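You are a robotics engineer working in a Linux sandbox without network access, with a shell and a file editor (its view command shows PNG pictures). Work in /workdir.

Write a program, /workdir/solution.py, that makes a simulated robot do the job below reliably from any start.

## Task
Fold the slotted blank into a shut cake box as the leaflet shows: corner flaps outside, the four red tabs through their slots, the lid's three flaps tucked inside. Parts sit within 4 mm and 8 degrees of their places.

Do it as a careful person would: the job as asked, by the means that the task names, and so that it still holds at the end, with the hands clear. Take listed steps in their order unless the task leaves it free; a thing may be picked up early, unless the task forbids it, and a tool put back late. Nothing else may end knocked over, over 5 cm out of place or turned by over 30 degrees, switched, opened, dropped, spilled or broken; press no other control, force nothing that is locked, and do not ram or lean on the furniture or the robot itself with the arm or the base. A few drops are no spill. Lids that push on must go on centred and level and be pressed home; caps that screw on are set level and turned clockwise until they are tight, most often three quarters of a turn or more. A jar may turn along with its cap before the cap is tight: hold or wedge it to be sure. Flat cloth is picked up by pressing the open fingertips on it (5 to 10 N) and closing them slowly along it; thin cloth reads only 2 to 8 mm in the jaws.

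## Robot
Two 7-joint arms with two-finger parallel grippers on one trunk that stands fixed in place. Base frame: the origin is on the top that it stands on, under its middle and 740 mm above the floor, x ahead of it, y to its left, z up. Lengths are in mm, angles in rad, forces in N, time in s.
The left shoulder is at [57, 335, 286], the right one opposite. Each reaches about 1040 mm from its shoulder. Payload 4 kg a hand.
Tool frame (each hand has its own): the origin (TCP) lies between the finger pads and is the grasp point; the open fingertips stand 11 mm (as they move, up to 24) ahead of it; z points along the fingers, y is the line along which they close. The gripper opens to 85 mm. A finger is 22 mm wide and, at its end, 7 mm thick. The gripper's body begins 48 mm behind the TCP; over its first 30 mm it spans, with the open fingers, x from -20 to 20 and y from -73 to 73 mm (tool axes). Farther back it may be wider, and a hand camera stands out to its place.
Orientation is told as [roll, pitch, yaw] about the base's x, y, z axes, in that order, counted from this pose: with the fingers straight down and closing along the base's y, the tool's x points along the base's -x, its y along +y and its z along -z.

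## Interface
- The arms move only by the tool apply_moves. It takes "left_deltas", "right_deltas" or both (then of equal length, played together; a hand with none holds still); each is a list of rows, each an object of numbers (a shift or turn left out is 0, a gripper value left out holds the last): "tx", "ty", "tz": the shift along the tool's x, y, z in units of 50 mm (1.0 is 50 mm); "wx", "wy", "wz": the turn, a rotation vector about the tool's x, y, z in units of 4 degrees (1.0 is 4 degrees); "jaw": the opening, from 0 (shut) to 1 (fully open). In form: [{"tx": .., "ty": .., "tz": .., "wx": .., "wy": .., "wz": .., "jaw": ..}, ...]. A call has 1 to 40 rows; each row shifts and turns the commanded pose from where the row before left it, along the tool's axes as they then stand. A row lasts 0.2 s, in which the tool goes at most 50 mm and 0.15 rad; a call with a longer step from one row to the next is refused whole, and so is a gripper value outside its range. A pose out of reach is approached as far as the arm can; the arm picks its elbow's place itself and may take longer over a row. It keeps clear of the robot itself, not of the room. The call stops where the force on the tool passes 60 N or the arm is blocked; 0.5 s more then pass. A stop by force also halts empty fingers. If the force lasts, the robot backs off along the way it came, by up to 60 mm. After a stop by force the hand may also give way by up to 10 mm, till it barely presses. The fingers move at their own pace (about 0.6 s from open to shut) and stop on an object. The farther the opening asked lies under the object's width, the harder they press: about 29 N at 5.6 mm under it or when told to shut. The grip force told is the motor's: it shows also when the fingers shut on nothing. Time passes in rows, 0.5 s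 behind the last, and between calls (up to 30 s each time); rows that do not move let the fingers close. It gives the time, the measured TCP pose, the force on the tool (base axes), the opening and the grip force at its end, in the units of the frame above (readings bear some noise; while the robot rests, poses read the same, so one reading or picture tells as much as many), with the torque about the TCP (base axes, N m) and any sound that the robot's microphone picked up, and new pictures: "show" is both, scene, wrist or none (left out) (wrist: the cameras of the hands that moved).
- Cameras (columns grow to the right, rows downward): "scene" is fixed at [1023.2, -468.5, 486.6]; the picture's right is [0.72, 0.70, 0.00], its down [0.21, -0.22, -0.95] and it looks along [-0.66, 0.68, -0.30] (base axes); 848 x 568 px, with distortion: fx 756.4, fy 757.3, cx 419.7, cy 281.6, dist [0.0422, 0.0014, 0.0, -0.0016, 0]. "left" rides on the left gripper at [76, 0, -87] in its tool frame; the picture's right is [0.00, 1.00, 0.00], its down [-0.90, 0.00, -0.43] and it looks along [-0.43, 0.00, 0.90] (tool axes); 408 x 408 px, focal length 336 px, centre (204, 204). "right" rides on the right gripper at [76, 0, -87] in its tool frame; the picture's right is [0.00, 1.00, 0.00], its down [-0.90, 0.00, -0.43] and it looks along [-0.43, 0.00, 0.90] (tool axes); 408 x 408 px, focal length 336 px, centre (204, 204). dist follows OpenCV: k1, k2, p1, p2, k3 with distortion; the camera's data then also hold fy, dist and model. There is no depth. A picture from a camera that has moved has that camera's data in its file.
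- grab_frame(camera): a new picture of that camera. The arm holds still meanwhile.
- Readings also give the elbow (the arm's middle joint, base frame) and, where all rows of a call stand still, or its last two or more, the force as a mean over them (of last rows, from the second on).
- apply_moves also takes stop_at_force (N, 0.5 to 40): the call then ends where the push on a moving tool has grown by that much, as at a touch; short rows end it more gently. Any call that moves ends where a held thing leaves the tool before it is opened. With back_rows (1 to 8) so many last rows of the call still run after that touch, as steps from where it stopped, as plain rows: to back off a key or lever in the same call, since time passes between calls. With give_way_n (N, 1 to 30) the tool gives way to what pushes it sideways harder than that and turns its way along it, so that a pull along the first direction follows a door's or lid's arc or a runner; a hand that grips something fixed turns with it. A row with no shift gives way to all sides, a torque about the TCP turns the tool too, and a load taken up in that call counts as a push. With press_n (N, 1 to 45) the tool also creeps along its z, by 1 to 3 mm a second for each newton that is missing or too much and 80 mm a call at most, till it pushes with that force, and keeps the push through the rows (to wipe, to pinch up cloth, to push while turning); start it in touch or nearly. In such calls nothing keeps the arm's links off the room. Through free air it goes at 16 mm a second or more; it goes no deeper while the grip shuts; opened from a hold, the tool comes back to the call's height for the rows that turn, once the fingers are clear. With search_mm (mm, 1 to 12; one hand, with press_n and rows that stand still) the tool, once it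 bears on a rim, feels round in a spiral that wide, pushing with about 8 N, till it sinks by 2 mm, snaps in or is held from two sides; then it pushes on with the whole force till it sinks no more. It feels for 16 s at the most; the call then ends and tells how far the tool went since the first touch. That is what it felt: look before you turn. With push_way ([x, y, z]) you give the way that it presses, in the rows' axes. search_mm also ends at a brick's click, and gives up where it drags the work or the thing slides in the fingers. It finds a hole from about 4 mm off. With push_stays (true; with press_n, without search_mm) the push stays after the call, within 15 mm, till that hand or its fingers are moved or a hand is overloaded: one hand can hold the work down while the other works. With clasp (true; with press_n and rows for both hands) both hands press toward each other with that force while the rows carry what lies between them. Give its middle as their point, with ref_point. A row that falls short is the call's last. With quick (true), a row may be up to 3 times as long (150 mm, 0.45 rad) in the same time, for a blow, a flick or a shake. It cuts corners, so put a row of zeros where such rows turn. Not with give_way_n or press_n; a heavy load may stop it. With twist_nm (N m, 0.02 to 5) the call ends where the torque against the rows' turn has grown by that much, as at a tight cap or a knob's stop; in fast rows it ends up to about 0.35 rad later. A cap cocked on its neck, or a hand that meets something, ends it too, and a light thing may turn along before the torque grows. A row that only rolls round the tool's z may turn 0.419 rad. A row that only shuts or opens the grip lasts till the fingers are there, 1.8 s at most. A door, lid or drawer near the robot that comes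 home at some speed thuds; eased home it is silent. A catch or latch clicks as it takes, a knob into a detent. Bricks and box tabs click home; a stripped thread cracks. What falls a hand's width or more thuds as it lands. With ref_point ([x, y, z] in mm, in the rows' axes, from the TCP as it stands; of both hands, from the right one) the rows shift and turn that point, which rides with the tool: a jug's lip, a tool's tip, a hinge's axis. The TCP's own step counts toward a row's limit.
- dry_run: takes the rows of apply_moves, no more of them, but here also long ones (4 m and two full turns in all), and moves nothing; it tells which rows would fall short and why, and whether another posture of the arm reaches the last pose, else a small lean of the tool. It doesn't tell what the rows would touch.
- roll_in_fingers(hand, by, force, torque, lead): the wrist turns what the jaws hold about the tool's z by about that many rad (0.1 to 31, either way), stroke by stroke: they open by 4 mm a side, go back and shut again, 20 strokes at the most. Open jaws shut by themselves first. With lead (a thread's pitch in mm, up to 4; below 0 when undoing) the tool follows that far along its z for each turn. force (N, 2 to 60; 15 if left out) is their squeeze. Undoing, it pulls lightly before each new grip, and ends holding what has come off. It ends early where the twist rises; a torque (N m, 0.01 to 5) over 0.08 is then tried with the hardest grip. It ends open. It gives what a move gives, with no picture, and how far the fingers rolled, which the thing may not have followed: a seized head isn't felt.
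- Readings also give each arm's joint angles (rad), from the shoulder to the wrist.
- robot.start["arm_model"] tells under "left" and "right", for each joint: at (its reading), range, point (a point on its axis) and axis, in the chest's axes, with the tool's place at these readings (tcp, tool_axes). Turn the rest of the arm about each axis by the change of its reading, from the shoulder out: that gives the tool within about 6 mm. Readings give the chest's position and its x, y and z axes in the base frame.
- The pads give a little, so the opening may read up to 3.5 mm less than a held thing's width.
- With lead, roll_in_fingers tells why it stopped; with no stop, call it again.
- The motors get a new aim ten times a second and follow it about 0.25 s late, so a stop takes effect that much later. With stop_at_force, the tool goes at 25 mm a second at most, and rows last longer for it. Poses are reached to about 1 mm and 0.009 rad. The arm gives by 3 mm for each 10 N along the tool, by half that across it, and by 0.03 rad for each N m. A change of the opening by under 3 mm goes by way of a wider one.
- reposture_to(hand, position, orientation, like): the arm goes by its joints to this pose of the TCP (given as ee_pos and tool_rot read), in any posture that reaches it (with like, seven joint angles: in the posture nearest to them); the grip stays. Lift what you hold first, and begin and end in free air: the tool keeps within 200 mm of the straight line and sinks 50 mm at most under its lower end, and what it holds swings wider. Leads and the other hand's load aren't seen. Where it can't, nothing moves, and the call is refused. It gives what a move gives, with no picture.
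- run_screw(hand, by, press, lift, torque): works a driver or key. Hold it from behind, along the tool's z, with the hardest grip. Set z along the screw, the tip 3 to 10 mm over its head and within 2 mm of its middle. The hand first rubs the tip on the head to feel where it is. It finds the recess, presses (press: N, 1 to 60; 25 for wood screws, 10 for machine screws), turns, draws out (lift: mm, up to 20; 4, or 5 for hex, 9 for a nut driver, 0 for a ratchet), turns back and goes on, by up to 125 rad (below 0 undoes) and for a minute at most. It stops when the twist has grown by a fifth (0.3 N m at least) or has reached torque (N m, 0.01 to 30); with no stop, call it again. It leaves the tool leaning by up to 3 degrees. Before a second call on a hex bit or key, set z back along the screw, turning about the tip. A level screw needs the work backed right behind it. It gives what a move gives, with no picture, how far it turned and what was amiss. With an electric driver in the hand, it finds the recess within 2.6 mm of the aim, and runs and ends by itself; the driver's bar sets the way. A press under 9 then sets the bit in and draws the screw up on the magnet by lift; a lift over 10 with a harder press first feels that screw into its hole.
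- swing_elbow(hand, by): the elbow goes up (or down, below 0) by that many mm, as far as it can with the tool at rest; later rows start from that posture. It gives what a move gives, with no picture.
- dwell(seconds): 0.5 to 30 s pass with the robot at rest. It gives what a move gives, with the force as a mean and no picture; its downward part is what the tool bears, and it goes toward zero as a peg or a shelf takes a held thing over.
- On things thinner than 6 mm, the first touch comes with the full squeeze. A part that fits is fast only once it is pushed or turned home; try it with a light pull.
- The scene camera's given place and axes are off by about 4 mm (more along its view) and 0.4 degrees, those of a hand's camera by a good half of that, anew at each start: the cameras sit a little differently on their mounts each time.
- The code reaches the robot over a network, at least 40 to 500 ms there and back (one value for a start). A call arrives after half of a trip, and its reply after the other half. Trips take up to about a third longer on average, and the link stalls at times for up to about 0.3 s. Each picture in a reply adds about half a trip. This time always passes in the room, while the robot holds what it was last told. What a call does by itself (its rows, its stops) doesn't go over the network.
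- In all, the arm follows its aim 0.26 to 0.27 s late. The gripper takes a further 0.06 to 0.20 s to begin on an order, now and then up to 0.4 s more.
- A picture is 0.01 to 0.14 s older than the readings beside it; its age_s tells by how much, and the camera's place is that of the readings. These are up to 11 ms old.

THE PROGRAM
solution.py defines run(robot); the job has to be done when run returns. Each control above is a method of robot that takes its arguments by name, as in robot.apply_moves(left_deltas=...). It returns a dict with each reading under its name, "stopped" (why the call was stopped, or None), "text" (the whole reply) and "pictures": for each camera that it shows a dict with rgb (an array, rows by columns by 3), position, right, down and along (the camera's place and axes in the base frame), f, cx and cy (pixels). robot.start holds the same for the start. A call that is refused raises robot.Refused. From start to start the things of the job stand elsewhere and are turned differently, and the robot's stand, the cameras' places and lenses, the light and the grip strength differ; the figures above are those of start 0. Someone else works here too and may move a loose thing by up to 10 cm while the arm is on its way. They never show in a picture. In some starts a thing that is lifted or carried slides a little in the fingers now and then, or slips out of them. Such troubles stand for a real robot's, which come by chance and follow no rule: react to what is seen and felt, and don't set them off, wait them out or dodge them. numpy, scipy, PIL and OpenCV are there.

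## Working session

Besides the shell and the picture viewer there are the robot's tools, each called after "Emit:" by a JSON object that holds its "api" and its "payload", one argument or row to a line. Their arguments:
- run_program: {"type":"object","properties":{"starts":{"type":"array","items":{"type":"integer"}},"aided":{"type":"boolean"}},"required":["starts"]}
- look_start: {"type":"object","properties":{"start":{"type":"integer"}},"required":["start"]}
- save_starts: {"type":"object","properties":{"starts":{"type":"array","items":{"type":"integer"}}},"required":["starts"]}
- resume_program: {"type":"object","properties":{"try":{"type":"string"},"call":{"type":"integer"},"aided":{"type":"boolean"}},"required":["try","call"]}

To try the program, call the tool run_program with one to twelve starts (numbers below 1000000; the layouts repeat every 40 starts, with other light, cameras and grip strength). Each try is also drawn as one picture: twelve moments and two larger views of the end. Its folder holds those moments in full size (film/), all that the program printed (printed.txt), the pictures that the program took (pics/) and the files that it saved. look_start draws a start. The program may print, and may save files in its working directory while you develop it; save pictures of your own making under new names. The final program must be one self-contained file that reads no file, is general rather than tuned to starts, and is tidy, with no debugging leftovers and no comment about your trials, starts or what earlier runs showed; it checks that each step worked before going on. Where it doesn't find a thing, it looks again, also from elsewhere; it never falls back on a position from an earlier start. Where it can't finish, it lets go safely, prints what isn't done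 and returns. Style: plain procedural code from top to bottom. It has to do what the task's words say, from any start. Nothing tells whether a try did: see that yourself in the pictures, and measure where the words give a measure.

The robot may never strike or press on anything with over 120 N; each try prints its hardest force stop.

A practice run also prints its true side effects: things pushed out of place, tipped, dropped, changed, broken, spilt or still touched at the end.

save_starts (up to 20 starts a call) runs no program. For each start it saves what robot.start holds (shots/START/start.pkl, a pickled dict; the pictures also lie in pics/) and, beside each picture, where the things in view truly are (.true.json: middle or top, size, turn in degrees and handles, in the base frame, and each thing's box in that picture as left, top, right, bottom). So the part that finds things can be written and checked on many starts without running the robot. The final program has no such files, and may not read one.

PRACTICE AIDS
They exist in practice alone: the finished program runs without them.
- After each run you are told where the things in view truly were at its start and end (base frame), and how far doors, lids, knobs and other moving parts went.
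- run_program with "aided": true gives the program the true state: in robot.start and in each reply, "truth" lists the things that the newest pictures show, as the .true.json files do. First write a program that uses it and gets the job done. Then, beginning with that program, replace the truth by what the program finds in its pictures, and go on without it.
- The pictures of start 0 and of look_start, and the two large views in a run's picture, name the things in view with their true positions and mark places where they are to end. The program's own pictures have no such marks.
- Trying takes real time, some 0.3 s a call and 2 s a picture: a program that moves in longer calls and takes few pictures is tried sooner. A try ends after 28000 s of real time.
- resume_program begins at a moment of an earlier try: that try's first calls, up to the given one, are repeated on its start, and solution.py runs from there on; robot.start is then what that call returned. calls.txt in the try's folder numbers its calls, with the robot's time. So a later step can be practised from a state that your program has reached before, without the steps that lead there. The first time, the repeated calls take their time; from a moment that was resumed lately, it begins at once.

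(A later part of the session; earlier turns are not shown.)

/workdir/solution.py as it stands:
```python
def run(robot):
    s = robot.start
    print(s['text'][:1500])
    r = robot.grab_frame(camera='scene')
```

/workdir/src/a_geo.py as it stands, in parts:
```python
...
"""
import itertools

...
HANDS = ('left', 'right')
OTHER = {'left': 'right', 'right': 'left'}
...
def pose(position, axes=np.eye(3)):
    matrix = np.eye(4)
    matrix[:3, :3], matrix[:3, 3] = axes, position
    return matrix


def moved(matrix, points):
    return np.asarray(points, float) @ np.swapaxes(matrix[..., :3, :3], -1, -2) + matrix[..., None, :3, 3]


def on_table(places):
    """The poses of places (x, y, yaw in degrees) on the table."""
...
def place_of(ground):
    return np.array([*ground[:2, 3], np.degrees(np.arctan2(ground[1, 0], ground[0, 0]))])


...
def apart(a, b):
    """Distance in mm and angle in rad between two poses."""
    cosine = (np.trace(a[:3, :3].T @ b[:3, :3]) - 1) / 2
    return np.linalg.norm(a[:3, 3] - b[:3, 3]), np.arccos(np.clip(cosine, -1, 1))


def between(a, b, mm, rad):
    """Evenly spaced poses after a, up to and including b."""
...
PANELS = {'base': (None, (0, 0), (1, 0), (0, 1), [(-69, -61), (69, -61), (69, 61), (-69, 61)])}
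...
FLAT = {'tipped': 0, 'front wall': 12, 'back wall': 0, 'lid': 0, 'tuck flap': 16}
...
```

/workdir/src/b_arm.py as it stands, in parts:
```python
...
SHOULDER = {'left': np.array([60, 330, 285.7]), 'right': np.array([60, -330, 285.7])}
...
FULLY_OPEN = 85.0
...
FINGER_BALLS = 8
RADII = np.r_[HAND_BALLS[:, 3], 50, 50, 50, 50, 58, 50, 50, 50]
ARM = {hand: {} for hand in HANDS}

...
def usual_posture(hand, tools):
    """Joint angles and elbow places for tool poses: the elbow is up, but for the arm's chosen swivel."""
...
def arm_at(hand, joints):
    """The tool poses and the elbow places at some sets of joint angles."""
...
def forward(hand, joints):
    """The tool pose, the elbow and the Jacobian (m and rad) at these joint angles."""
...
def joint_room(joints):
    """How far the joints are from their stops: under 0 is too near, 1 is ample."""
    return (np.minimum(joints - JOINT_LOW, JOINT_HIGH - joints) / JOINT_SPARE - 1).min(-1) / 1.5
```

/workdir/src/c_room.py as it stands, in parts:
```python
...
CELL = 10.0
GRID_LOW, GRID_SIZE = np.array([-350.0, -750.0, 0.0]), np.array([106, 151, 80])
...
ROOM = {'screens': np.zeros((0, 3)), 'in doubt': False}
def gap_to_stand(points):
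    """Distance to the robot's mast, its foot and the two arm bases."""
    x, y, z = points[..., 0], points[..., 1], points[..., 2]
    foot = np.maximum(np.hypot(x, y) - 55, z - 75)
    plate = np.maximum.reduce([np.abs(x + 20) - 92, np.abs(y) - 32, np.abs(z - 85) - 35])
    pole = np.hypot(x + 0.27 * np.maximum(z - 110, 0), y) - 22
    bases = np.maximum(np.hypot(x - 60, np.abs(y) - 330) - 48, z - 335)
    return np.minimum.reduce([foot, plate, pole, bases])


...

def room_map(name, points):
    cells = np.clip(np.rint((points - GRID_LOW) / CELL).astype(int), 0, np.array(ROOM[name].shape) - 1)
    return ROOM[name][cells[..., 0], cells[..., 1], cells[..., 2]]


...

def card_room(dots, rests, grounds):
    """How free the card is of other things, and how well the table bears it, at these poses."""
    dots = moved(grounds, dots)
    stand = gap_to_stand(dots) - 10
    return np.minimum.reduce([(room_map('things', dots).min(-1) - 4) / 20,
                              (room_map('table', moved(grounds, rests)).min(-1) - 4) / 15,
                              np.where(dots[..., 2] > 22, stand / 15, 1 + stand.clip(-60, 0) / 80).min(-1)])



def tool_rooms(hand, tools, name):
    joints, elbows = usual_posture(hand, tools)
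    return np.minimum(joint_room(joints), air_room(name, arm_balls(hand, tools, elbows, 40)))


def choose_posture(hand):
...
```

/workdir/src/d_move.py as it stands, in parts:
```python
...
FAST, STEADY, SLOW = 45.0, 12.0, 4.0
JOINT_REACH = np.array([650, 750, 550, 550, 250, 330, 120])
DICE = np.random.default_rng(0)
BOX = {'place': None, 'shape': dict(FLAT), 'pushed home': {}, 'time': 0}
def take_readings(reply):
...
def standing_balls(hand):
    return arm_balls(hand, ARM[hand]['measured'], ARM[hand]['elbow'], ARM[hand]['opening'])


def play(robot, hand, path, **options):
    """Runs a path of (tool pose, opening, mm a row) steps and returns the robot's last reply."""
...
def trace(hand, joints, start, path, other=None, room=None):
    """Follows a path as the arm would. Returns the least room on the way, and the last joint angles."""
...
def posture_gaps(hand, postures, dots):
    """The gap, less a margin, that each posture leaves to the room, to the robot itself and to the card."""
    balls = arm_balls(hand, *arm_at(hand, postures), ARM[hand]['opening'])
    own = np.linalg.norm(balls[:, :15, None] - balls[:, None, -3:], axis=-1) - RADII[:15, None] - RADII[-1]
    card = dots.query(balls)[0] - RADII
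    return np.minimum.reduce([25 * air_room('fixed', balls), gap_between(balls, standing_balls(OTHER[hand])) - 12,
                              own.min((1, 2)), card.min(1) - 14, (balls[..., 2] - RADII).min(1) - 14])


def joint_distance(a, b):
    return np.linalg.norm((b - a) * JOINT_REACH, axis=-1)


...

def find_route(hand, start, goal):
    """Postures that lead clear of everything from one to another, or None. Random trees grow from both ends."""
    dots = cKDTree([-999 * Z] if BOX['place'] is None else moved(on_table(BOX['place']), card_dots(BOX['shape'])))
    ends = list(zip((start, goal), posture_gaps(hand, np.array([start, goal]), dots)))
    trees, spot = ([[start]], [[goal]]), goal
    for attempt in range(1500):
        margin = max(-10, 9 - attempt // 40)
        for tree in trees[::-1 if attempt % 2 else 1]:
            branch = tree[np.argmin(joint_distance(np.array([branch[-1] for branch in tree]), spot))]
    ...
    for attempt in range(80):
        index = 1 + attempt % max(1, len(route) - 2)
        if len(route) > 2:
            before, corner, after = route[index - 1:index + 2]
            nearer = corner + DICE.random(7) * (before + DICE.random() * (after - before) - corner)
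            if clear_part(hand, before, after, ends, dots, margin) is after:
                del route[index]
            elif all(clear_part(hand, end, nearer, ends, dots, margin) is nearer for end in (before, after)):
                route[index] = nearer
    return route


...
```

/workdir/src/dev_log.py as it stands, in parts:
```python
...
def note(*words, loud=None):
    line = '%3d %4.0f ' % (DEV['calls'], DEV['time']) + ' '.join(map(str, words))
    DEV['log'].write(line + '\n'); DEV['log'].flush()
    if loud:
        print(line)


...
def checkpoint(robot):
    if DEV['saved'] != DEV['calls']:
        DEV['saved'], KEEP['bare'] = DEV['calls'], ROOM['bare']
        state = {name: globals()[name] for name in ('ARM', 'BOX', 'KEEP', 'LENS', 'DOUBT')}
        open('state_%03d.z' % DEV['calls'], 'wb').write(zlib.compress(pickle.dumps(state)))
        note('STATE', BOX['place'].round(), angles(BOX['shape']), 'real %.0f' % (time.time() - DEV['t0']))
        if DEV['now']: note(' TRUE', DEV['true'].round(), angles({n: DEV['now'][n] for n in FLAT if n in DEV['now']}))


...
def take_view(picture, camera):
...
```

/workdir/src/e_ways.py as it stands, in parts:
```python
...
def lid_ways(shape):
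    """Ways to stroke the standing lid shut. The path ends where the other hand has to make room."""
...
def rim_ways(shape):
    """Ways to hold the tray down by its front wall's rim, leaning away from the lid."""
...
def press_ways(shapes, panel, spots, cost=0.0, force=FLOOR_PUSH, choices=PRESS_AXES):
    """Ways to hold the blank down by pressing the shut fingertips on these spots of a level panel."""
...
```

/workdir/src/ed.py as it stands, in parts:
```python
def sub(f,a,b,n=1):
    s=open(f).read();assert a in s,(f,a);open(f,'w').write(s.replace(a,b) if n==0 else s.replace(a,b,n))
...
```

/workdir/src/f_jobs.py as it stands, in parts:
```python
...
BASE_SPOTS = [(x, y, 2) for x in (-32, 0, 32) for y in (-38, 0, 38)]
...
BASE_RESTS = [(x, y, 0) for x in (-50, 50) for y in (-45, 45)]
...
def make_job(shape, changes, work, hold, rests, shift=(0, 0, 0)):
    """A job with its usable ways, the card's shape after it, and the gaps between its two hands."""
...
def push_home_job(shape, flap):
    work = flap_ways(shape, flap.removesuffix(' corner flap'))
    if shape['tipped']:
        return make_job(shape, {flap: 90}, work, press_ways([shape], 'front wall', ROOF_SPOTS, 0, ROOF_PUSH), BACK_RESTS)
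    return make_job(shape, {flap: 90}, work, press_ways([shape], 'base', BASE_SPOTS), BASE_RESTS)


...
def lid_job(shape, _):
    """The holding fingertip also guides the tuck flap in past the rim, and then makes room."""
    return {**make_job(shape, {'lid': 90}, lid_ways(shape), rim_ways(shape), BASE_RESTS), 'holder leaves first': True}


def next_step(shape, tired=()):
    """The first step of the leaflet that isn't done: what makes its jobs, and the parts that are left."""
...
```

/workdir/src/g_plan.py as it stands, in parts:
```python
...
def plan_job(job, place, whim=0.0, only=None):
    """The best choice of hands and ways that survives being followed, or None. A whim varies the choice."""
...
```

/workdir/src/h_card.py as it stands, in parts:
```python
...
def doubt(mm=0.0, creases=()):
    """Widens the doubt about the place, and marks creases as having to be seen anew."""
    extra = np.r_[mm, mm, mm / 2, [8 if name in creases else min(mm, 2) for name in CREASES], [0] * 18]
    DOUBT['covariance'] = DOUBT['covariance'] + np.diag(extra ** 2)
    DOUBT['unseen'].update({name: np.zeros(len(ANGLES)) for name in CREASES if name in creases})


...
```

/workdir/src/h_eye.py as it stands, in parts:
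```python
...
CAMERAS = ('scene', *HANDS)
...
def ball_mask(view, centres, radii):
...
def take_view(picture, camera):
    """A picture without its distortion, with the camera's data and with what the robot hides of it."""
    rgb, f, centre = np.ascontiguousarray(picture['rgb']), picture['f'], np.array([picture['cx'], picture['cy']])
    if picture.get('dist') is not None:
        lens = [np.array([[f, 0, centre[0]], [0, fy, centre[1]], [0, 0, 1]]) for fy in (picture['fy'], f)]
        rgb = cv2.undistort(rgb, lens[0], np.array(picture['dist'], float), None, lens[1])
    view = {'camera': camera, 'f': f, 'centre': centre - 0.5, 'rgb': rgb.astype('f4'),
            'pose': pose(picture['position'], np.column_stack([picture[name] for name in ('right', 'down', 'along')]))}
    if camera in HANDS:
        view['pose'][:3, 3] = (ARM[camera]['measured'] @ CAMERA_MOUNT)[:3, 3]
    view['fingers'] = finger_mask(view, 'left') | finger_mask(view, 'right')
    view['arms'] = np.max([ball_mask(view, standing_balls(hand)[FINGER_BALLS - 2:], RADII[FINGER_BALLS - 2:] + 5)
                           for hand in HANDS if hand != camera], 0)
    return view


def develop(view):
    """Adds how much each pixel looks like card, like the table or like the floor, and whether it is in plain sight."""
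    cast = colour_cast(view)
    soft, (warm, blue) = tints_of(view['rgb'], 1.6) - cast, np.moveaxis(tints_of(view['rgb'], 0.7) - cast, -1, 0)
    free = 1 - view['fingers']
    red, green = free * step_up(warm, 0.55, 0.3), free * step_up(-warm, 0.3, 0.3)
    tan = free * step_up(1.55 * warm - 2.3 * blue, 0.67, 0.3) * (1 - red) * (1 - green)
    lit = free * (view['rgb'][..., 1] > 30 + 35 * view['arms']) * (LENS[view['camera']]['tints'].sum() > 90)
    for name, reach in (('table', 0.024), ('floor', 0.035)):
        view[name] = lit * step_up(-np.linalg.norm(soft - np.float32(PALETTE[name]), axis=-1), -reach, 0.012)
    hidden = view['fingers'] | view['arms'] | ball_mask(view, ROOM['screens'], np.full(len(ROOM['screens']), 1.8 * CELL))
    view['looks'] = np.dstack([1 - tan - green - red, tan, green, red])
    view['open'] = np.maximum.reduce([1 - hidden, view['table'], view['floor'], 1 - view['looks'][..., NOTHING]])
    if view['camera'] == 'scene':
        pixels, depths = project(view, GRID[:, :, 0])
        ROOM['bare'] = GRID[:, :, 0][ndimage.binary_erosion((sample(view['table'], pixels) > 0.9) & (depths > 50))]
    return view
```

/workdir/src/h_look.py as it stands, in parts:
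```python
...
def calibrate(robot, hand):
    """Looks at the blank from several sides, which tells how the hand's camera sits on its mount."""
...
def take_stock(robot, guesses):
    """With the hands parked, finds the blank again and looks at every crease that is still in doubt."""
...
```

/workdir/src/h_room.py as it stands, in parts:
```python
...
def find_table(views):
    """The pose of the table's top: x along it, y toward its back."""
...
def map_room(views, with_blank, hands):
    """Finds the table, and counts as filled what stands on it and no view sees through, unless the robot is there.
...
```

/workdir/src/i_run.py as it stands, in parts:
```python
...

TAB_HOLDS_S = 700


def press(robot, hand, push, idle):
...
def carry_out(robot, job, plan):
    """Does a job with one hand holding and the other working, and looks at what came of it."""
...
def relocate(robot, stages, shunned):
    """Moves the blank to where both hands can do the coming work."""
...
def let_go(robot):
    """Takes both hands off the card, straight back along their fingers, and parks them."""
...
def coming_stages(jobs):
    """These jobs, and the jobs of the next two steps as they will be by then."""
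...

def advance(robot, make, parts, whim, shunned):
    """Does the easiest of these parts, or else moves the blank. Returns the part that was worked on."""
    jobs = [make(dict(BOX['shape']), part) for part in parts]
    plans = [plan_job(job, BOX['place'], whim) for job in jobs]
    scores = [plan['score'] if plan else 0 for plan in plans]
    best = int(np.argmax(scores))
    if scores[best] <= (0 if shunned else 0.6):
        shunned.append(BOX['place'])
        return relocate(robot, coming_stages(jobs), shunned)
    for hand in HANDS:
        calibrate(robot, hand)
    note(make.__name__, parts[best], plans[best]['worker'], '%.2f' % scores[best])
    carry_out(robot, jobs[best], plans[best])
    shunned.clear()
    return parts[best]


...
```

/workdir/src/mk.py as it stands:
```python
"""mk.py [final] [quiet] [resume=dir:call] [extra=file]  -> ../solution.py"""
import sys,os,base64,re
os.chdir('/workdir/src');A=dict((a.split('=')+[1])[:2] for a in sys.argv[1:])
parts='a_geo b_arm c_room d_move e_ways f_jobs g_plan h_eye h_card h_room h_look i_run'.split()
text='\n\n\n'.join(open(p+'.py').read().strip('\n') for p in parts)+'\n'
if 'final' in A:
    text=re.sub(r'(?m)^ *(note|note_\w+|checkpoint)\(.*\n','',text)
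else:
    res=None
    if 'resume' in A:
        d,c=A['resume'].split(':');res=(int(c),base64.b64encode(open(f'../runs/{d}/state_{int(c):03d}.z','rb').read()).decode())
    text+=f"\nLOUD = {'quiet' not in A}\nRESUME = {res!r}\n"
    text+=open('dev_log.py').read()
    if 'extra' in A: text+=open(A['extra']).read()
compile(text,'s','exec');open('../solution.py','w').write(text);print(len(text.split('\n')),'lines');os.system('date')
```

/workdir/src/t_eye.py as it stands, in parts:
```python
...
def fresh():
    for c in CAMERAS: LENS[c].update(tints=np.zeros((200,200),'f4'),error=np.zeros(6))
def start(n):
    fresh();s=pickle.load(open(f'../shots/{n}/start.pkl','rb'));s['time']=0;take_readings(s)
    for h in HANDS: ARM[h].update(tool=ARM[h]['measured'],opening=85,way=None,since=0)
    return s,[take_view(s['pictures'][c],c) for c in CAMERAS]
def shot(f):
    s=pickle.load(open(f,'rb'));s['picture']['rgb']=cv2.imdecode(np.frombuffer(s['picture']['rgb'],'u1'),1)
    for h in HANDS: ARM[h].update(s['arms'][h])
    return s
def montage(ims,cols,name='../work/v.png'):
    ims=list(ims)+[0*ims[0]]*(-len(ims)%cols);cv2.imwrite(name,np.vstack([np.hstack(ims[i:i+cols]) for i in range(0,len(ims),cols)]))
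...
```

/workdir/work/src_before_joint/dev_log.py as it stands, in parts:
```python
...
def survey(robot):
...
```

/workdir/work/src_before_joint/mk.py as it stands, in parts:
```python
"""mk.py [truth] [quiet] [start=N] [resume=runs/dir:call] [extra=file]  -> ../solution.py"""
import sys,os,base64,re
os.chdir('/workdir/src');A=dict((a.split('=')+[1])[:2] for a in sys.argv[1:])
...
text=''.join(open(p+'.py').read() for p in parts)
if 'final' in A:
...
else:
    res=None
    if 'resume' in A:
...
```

```bash
cd /workdir/src && cat > t18.py <<'EOF'
from t_eye import *
import t_eye
t_eye.note=lambda *a,**k:0
for ox,oy,yaw in((-192,-136,45),(-200,-160,46),(-200,-160,45)):
    T=on_table([ox,oy,yaw]);print('shoulder',moved(T,[SHOULDER['left']]).round())
    for j2 in(-.33,-.37,-.41,-.45,-.5,-.55):
        row=[]
        for j1 in np.arange(2.1,0.3,-.2):
            e=arm_at('left',np.array([[j1,j2,0,1.5,0,1,0]]))[1][0];l=moved(T,[e])[0]
            ahead=400-l[1];under=738-l[2];dx=max(0,575-abs(l[0]));dd=max(0,(ahead+under-220)/2**.5)
            row.append('%4.0f'%(np.hypot(dx,dd)-55))
        print(j2,'shelf %3.0f'%(under-55),' '.join(row), l.round())
d='037_start9';fs=sorted(glob.glob(f'../runs/{d}/shot_*.pkl'),key=lambda f:(f.split('shot_')[1][:3],'scene' not in f))[:12];V=[]
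fresh()
for f in fs:
    s=shot(f);V.append(develop(take_view(s['picture'],s['camera'])))
for name,vs in(('3',V[:3]),('3+right',V[:3]+V[7:11]),('3+right+scene',V[:3]+V[7:12]),('all',V)):
    print(name,place_of(np.linalg.inv(find_table(vs))))
montage([cv2.resize(v['rgb'][...,::-1].astype('u1'),(408,408)) if i else v['rgb'][...,::-1].astype('u1')[:408,:408] for i,v in enumerate(V[:1])]+[],1)
cv2.imwrite('../work/v.png',V[0]['rgb'][...,::-1])
EOF
python t18.py
```

```text
shoulder [[-383.  140.  286.]]
-0.33 shelf  -1  103   77   54   34   21   18   24   39   57 [-514.  101.  684.]
-0.37 shelf   5   99   70   44   22    7    5   16   35   56 [-529.   97.  678.]
-0.41 shelf  11   95   63   35   10   -6   -4   12   34   58 [-544.   93.  672.]
-0.45 shelf  18   91   56   25   -1  -18  -11   11   37   63 [-559.   88.  665.]
-0.5 shelf  28   86   48   14  -15  -31  -12   16   44   72 [-577.   83.  655.]
-0.55 shelf  39   81   40    3  -29  -37   -9   22   53   83 [-594.   78.  644.]
shoulder [[-396.  112.  286.]]
-0.33 shelf  -1   87   62   40   24   17   21   33   50   70 [-526.   72.  684.]
-0.37 shelf   5   83   55   30   11    5   13   29   50   72 [-541.   67.  678.]
-0.41 shelf  11   79   48   20   -1   -5    8   29   53   77 [-556.   62.  672.]
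-0.45 shelf  18   75   41   10  -13  -13    7   32   58   83 [-570.   58.  665.]
-0.5 shelf  28   70   32   -2  -26  -16   10   38   66   94 [-588.   52.  655.]
-0.55 shelf  39   65   24  -13  -37  -15   13   44   75  105 [-606.   47.  644.]
shoulder [[-391.  116.  286.]]
-0.33 shelf  -1   95   69   46   29   20   22   32   49   68 [-522.   77.  684.]
-0.37 shelf   5   91   62   36   16    7   12   27   47   69 [-537.   73.  678.]
-0.41 shelf  11   87   55   27    4   -4    6   26   49   73 [-552.   69.  672.]
-0.45 shelf  18   83   48   17   -8  -13    3   28   53   79 [-567.   64.  665.]
-0.5 shelf  28   78   40    6  -22  -20    5   33   61   89 [-585.   59.  655.]
-0.55 shelf  39   73   32   -5  -35  -20    8   39   70  100 [-602.   54.  644.]
3 [-192. -136.   45.]
3+right [-192. -152.   46.]
3+right+scene [-192. -152.   46.]
all [-192. -160.   47.][ WARN:0@7.325] global loadsave.cpp:1063 imwrite_ Unsupported depth image for selected encoder is fallbacked to CV_8U.
```

View /workdir/work/v.png

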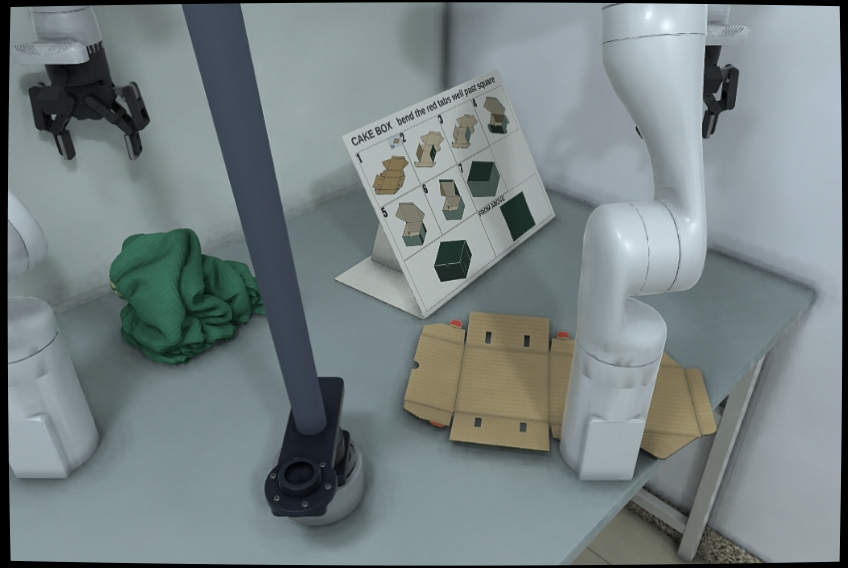

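```bash
cd /workdir/src && cat > /tmp/p.py <<'EOF'
import sys;sys.path.insert(0,'/workdir/src')
from ed import *
# occlusion by the robot's own grey parts
sub('h_eye.py',"""    view['arms'] = np.max([ball_mask(view, standing_balls(hand)[FINGER_BALLS - 2:], RADII[FINGER_BALLS - 2:] + 5)
                           for hand in HANDS if hand != camera], 0)
""","""    for name, margin in (('arms', 5), ('solid', -12)):
        view[name] = np.max([ball_mask(view, standing_balls(hand)[FINGER_BALLS - 2:], RADII[FINGER_BALLS - 2:] + margin)
                             for hand in HANDS if hand != camera], 0)
    view['solid'] |= ball_mask(view, BASE_BALLS, np.full(len(BASE_BALLS), 46))
""")
sub('h_eye.py',"lit = free * (view['rgb']","lit = free * (1 - view['solid']) * (view['rgb']")
sub('b_arm.py',"ARM = {hand","BASE_BALLS = np.array([(*SHOULDER[hand][:2], z) for hand in HANDS for z in range(35, 290, 15)])\nARM = {hand")
# margin to the arm bases
sub('c_room.py',"bases = np.maximum(np.hypot(x - 60, np.abs(y) - 330) - 48, z - 335)","bases = np.maximum(np.hypot(x - 60, np.abs(y) - 330) - 48 - 12 * (z > 135), z - 335)")
# smooth lookups and widened routes
between('c_room.py',"def room_map","def card_room",'''def room_map(name, points, smooth=False):
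    cells = (points - GRID_LOW) / CELL
    if smooth:
        return ndimage.map_coordinates(ROOM[name], np.moveaxis(cells, -1, 0), order=1, mode='nearest')
    cells = np.clip(np.rint(cells).astype(int), 0, np.array(ROOM[name].shape) - 1)
    return ROOM[name][cells[..., 0], cells[..., 1], cells[..., 2]]


def air_room(name, balls, smooth=False):
    """How free an arm's balls are in a map of the room: under 0 is too near, 1 is ample."""
    gaps = room_map(name, balls, smooth) - RADII
    gaps[..., FINGER_BALLS:] = np.minimum(gaps[..., FINGER_BALLS:], balls[..., FINGER_BALLS:, 2] - RADII[FINGER_BALLS:])
    return (gaps.min(-1) - 4) / 25


''')
sub('c_room.py',"\n\n\n\ndef tool_rooms","\n\n\ndef tool_rooms")
sub('d_move.py',"25 * air_room('fixed', balls)","25 * air_room('fixed', balls, True)")
sub('d_move.py',"""                route[index] = nearer
    return route
""","""                route[index] = nearer
    return route if margin > 2 else centred(hand, route, dots)
""")
sub('d_move.py',"def find_route",'''def centred(hand, route, dots):
    """A tight route in short steps, each nudged to the middle of its gap."""
    route = route[:1] + [step for a, b in zip(route, route[1:]) for step in np.linspace(a, b, int(joint_distance(a, b) / 130) + 2)[1:]]
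    for index in list(range(1, len(route) - 1)) * 15:
        postures = route[index] + DICE.normal(0, np.linspace(0, 15, 60)[:, None], (60, 7)) / JOINT_REACH
        kinks = joint_distance(postures, (route[index - 1] + route[index + 1]) / 2)
        route[index] = postures[np.argmax(posture_gaps(hand, postures, dots).clip(None, 22) - kinks ** 2 / 500
                                          + 50 * joint_room(postures).clip(None, 0))]
    return route


def find_route''')
sub('f_jobs.py',"""    return make_job(shape, {flap: 90}, work, press_ways([shape], 'base', BASE_SPOTS), BASE_RESTS)
""","""    hold = rim_ways(shape) if shape['lid'] > 60 else press_ways([shape], 'base', BASE_SPOTS)
    return make_job(shape, {flap: 90}, work, hold, BASE_RESTS)
""")
sub('f_jobs.py',"""    return {**make_job(shape, {'lid': 90}, lid_ways(shape), rim_ways(shape), BASE_RESTS), 'holder leaves first': True}""",
"""    changes = {'lid': 90, **{name: 90 for name in PANELS if 'corner' in name}}
    return {**make_job(shape, changes, lid_ways(shape), rim_ways(shape), BASE_RESTS), 'holder leaves first': True}""")
sub('i_run.py',"TAB_HOLDS_S = 700\n","TAB_HOLDS_S = 700\nWORK = {'tries': {}, 'shunned': [], 'snags': 0}\n")
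between('i_run.py',"def advance",None,'''def advance(robot, make, parts, failed):
    """Does the easiest of these parts. Moves the blank instead if none is easy, or if the work keeps snagging here."""
    jobs, shunned = [make(dict(BOX['shape']), part) for part in parts], WORK['shunned']
    plans = [plan_job(job, BOX['place'], 0.1 * min(3, failed + WORK['snags'])) for job in jobs]
    scores = [plan['score'] if plan else 0 for plan in plans]
    best = int(np.argmax(scores))
    if scores[best] <= (0 if shunned else 0.6) or WORK['snags'] % 3 == 2:
        shunned.append(BOX['place'])
        return relocate(robot, coming_stages(jobs), shunned)
    for hand in HANDS:
        calibrate(robot, hand)
    note(make.__name__, parts[best], plans[best]['worker'], '%.2f' % scores[best])
    carry_out(robot, jobs[best], plans[best])
    WORK['tries'][make, parts[best]] = WORK['tries'].get((make, parts[best]), 0) + 1
    shunned.clear()


def fold_box(robot):
    """Works through the leaflet, each time from the first step that the pictures show as not done."""
    while True:
        checkpoint(robot)
        tired = [flap for flap, time in BOX['pushed home'].items() if BOX['time'] - time > TAB_HOLDS_S and BOX['shape']['lid'] < 20]
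        make, parts = next_step(BOX['shape'], tired)
        failed = max([WORK['tries'].get((make, part), 0) for part in parts], default=0)
        if not parts or failed > 4 or len(WORK['shunned']) > 7:
            return
        advance(robot, make, parts, failed)
        WORK['snags'] = 0


def wake_up(robot):
    """Maps the room from the first pictures, lifts the hands over what stands on the table and looks round."""
    take_readings(robot.start)
    for hand in HANDS:
        ARM[hand].update(tool=ARM[hand]['measured'], opening=FULLY_OPEN, way=None, since=0)
    views = [take_view(robot.start['pictures'][camera], camera) for camera in CAMERAS]
    map_room(views, [], [ARM[hand]['tool'][:3, 3] for hand in HANDS])
    for hand in HANDS:
        arm = ARM[hand]
        room = trace(hand, arm['joints'], arm['tool'], [(arm['tool'], FULLY_OPEN, FAST)], room='fixed')[0]
        for rise in np.arange(320 - arm['tool'][2, 3], 10, -20):
            path = [(pose(rise * Z) @ arm['tool'], FULLY_OPEN, FAST)]
            if trace(hand, arm['joints'], arm['tool'], path, room='fixed')[0] >= min(room, 0.1):
                play(robot, hand, path)
                break
    survey(robot, views, [])


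def recover(robot):
    """Lets go after a snag and finds out how things stand."""
    let_go(robot)
    if BOX['place'] is None:
        return survey(robot, [], [])
    doubt(4)
    take_stock(robot, [])
    if ROOM['in doubt']:
        survey(robot, [], [(BOX['place'], BOX['shape'])])


def run(robot):
    for prepare in [wake_up] + 12 * [recover]:
        try:
            prepare(robot)
            fold_box(robot)
            break
        except (RuntimeError, robot.Refused) as snag:
            note('TROUBLE', snag)
            print('Snag:', snag)
            WORK['snags'] += 1
    else:
        for _ in range(3):
            with contextlib.suppress(RuntimeError, robot.Refused):
                let_go(robot)
    undone = [name for name in CREASES if BOX['shape'][name] < 76]
    if next_step(BOX['shape'])[1]:
        print('Not done. Still to be folded:', ', '.join(undone or ['lid']))
    else:
        print('The box is folded and shut.')
''')
sub('a_geo.py',"import itertools","import contextlib\nimport itertools")
sub('dev_log.py',"for name in ('ARM', 'BOX', 'KEEP', 'LENS', 'DOUBT')","for name in ('ARM', 'BOX', 'KEEP', 'LENS', 'DOUBT')")
EOF
python /tmp/p.py
cat > t19.py <<'EOF'
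from t_eye import *
import t_eye
t_eye.note=lambda *a,**k: 0
for n in map(int,sys.argv[1:]):
    BOX.update(place=None,shape=dict(FLAT));s,views=start(n);map_room(views,[],[ARM[h]['tool'][:3,3] for h in HANDS])
    for h in HANDS:
        arm=ARM[h];room = trace(h, arm['joints'], arm['tool'], [(arm['tool'], FULLY_OPEN, FAST)], room='fixed')[0];z0=arm['tool'][2,3]
        for rise in np.arange(320 - arm['tool'][2, 3], 10, -20):
            path = [(pose(rise * Z) @ arm['tool'], FULLY_OPEN, FAST)];r,q=trace(h, arm['joints'], arm['tool'], path, room='fixed')
            if r >= min(room, 0.1):
                arm.update(joints=q,tool=path[0][0],measured=path[0][0],elbow=forward(h,q)[1]);break
    for h in sorted(HANDS, key=lambda hand: apart(ARM[hand]['tool'], ARM[OTHER[hand]]['parking'])[0]):
        arm=ARM[h];goal=usual_posture(h,arm['parking'])[0];dots=cKDTree([-999*Z])
        for k in range(3 if h=='left' else 1):
            t=time.time();r=find_route(h,arm['joints'],goal)
            if h=='left' and r:
                dense=np.vstack([np.linspace(a,b,8) for a,b in zip(r,r[1:])]);g=posture_gaps(h,dense,dots)
                print(n,len(r),'%.1fs'%(time.time()-t),'min gap %.0f'%g.min(),[(round(q[0],2),round(q[1],2)) for q in np.array(r).tolist() if .9<q[0]<1.8])
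            elif not r: print(n,h,'none')
        if r: arm.update(joints=goal,tool=arm['parking'],measured=arm['parking'],elbow=forward(h,goal)[1])
EOF
python t19.py 9 36 82
```

```text
9 27 4.1s min gap -33 [(1.79, -0.5), (1.77, -0.5), (1.72, -0.48), (1.63, -0.45), (1.51, -0.42), (1.33, -0.38), (1.11, -0.38)]
9 26 3.4s min gap -33 [(1.79, -0.5), (1.73, -0.47), (1.65, -0.45), (1.51, -0.42), (1.31, -0.38), (1.09, -0.38)]
9 27 3.1s min gap -33 [(1.79, -0.51), (1.77, -0.51), (1.77, -0.5), (1.72, -0.48), (1.64, -0.45), (1.54, -0.42), (1.44, -0.4), (1.28, -0.38), (1.06, -0.39)]
36 24 4.2s min gap -33 [(1.73, -0.48), (1.57, -0.42), (1.38, -0.37), (1.17, -0.37), (0.95, -0.42)]
36 25 3.8s min gap -33 [(1.75, -0.47), (1.63, -0.43), (1.44, -0.39), (1.21, -0.36), (0.99, -0.41)]
36 24 3.4s min gap -33 [(1.74, -0.47), (1.63, -0.43), (1.5, -0.39), (1.33, -0.37), (1.14, -0.37), (0.91, -0.43)]
82 3 0.4s min gap 9 [(1.37, -0.46)]
82 3 0.4s min gap 14 []
82 3 0.4s min gap 12 []
```

```bash
cd /workdir/src && python mk.py && free -m | head -2
```

```text
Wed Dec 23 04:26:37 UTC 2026
2218 lines
               total        used        free      shared  buff/cache   available
Mem:            3984         328        3594          13         292        3656
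```

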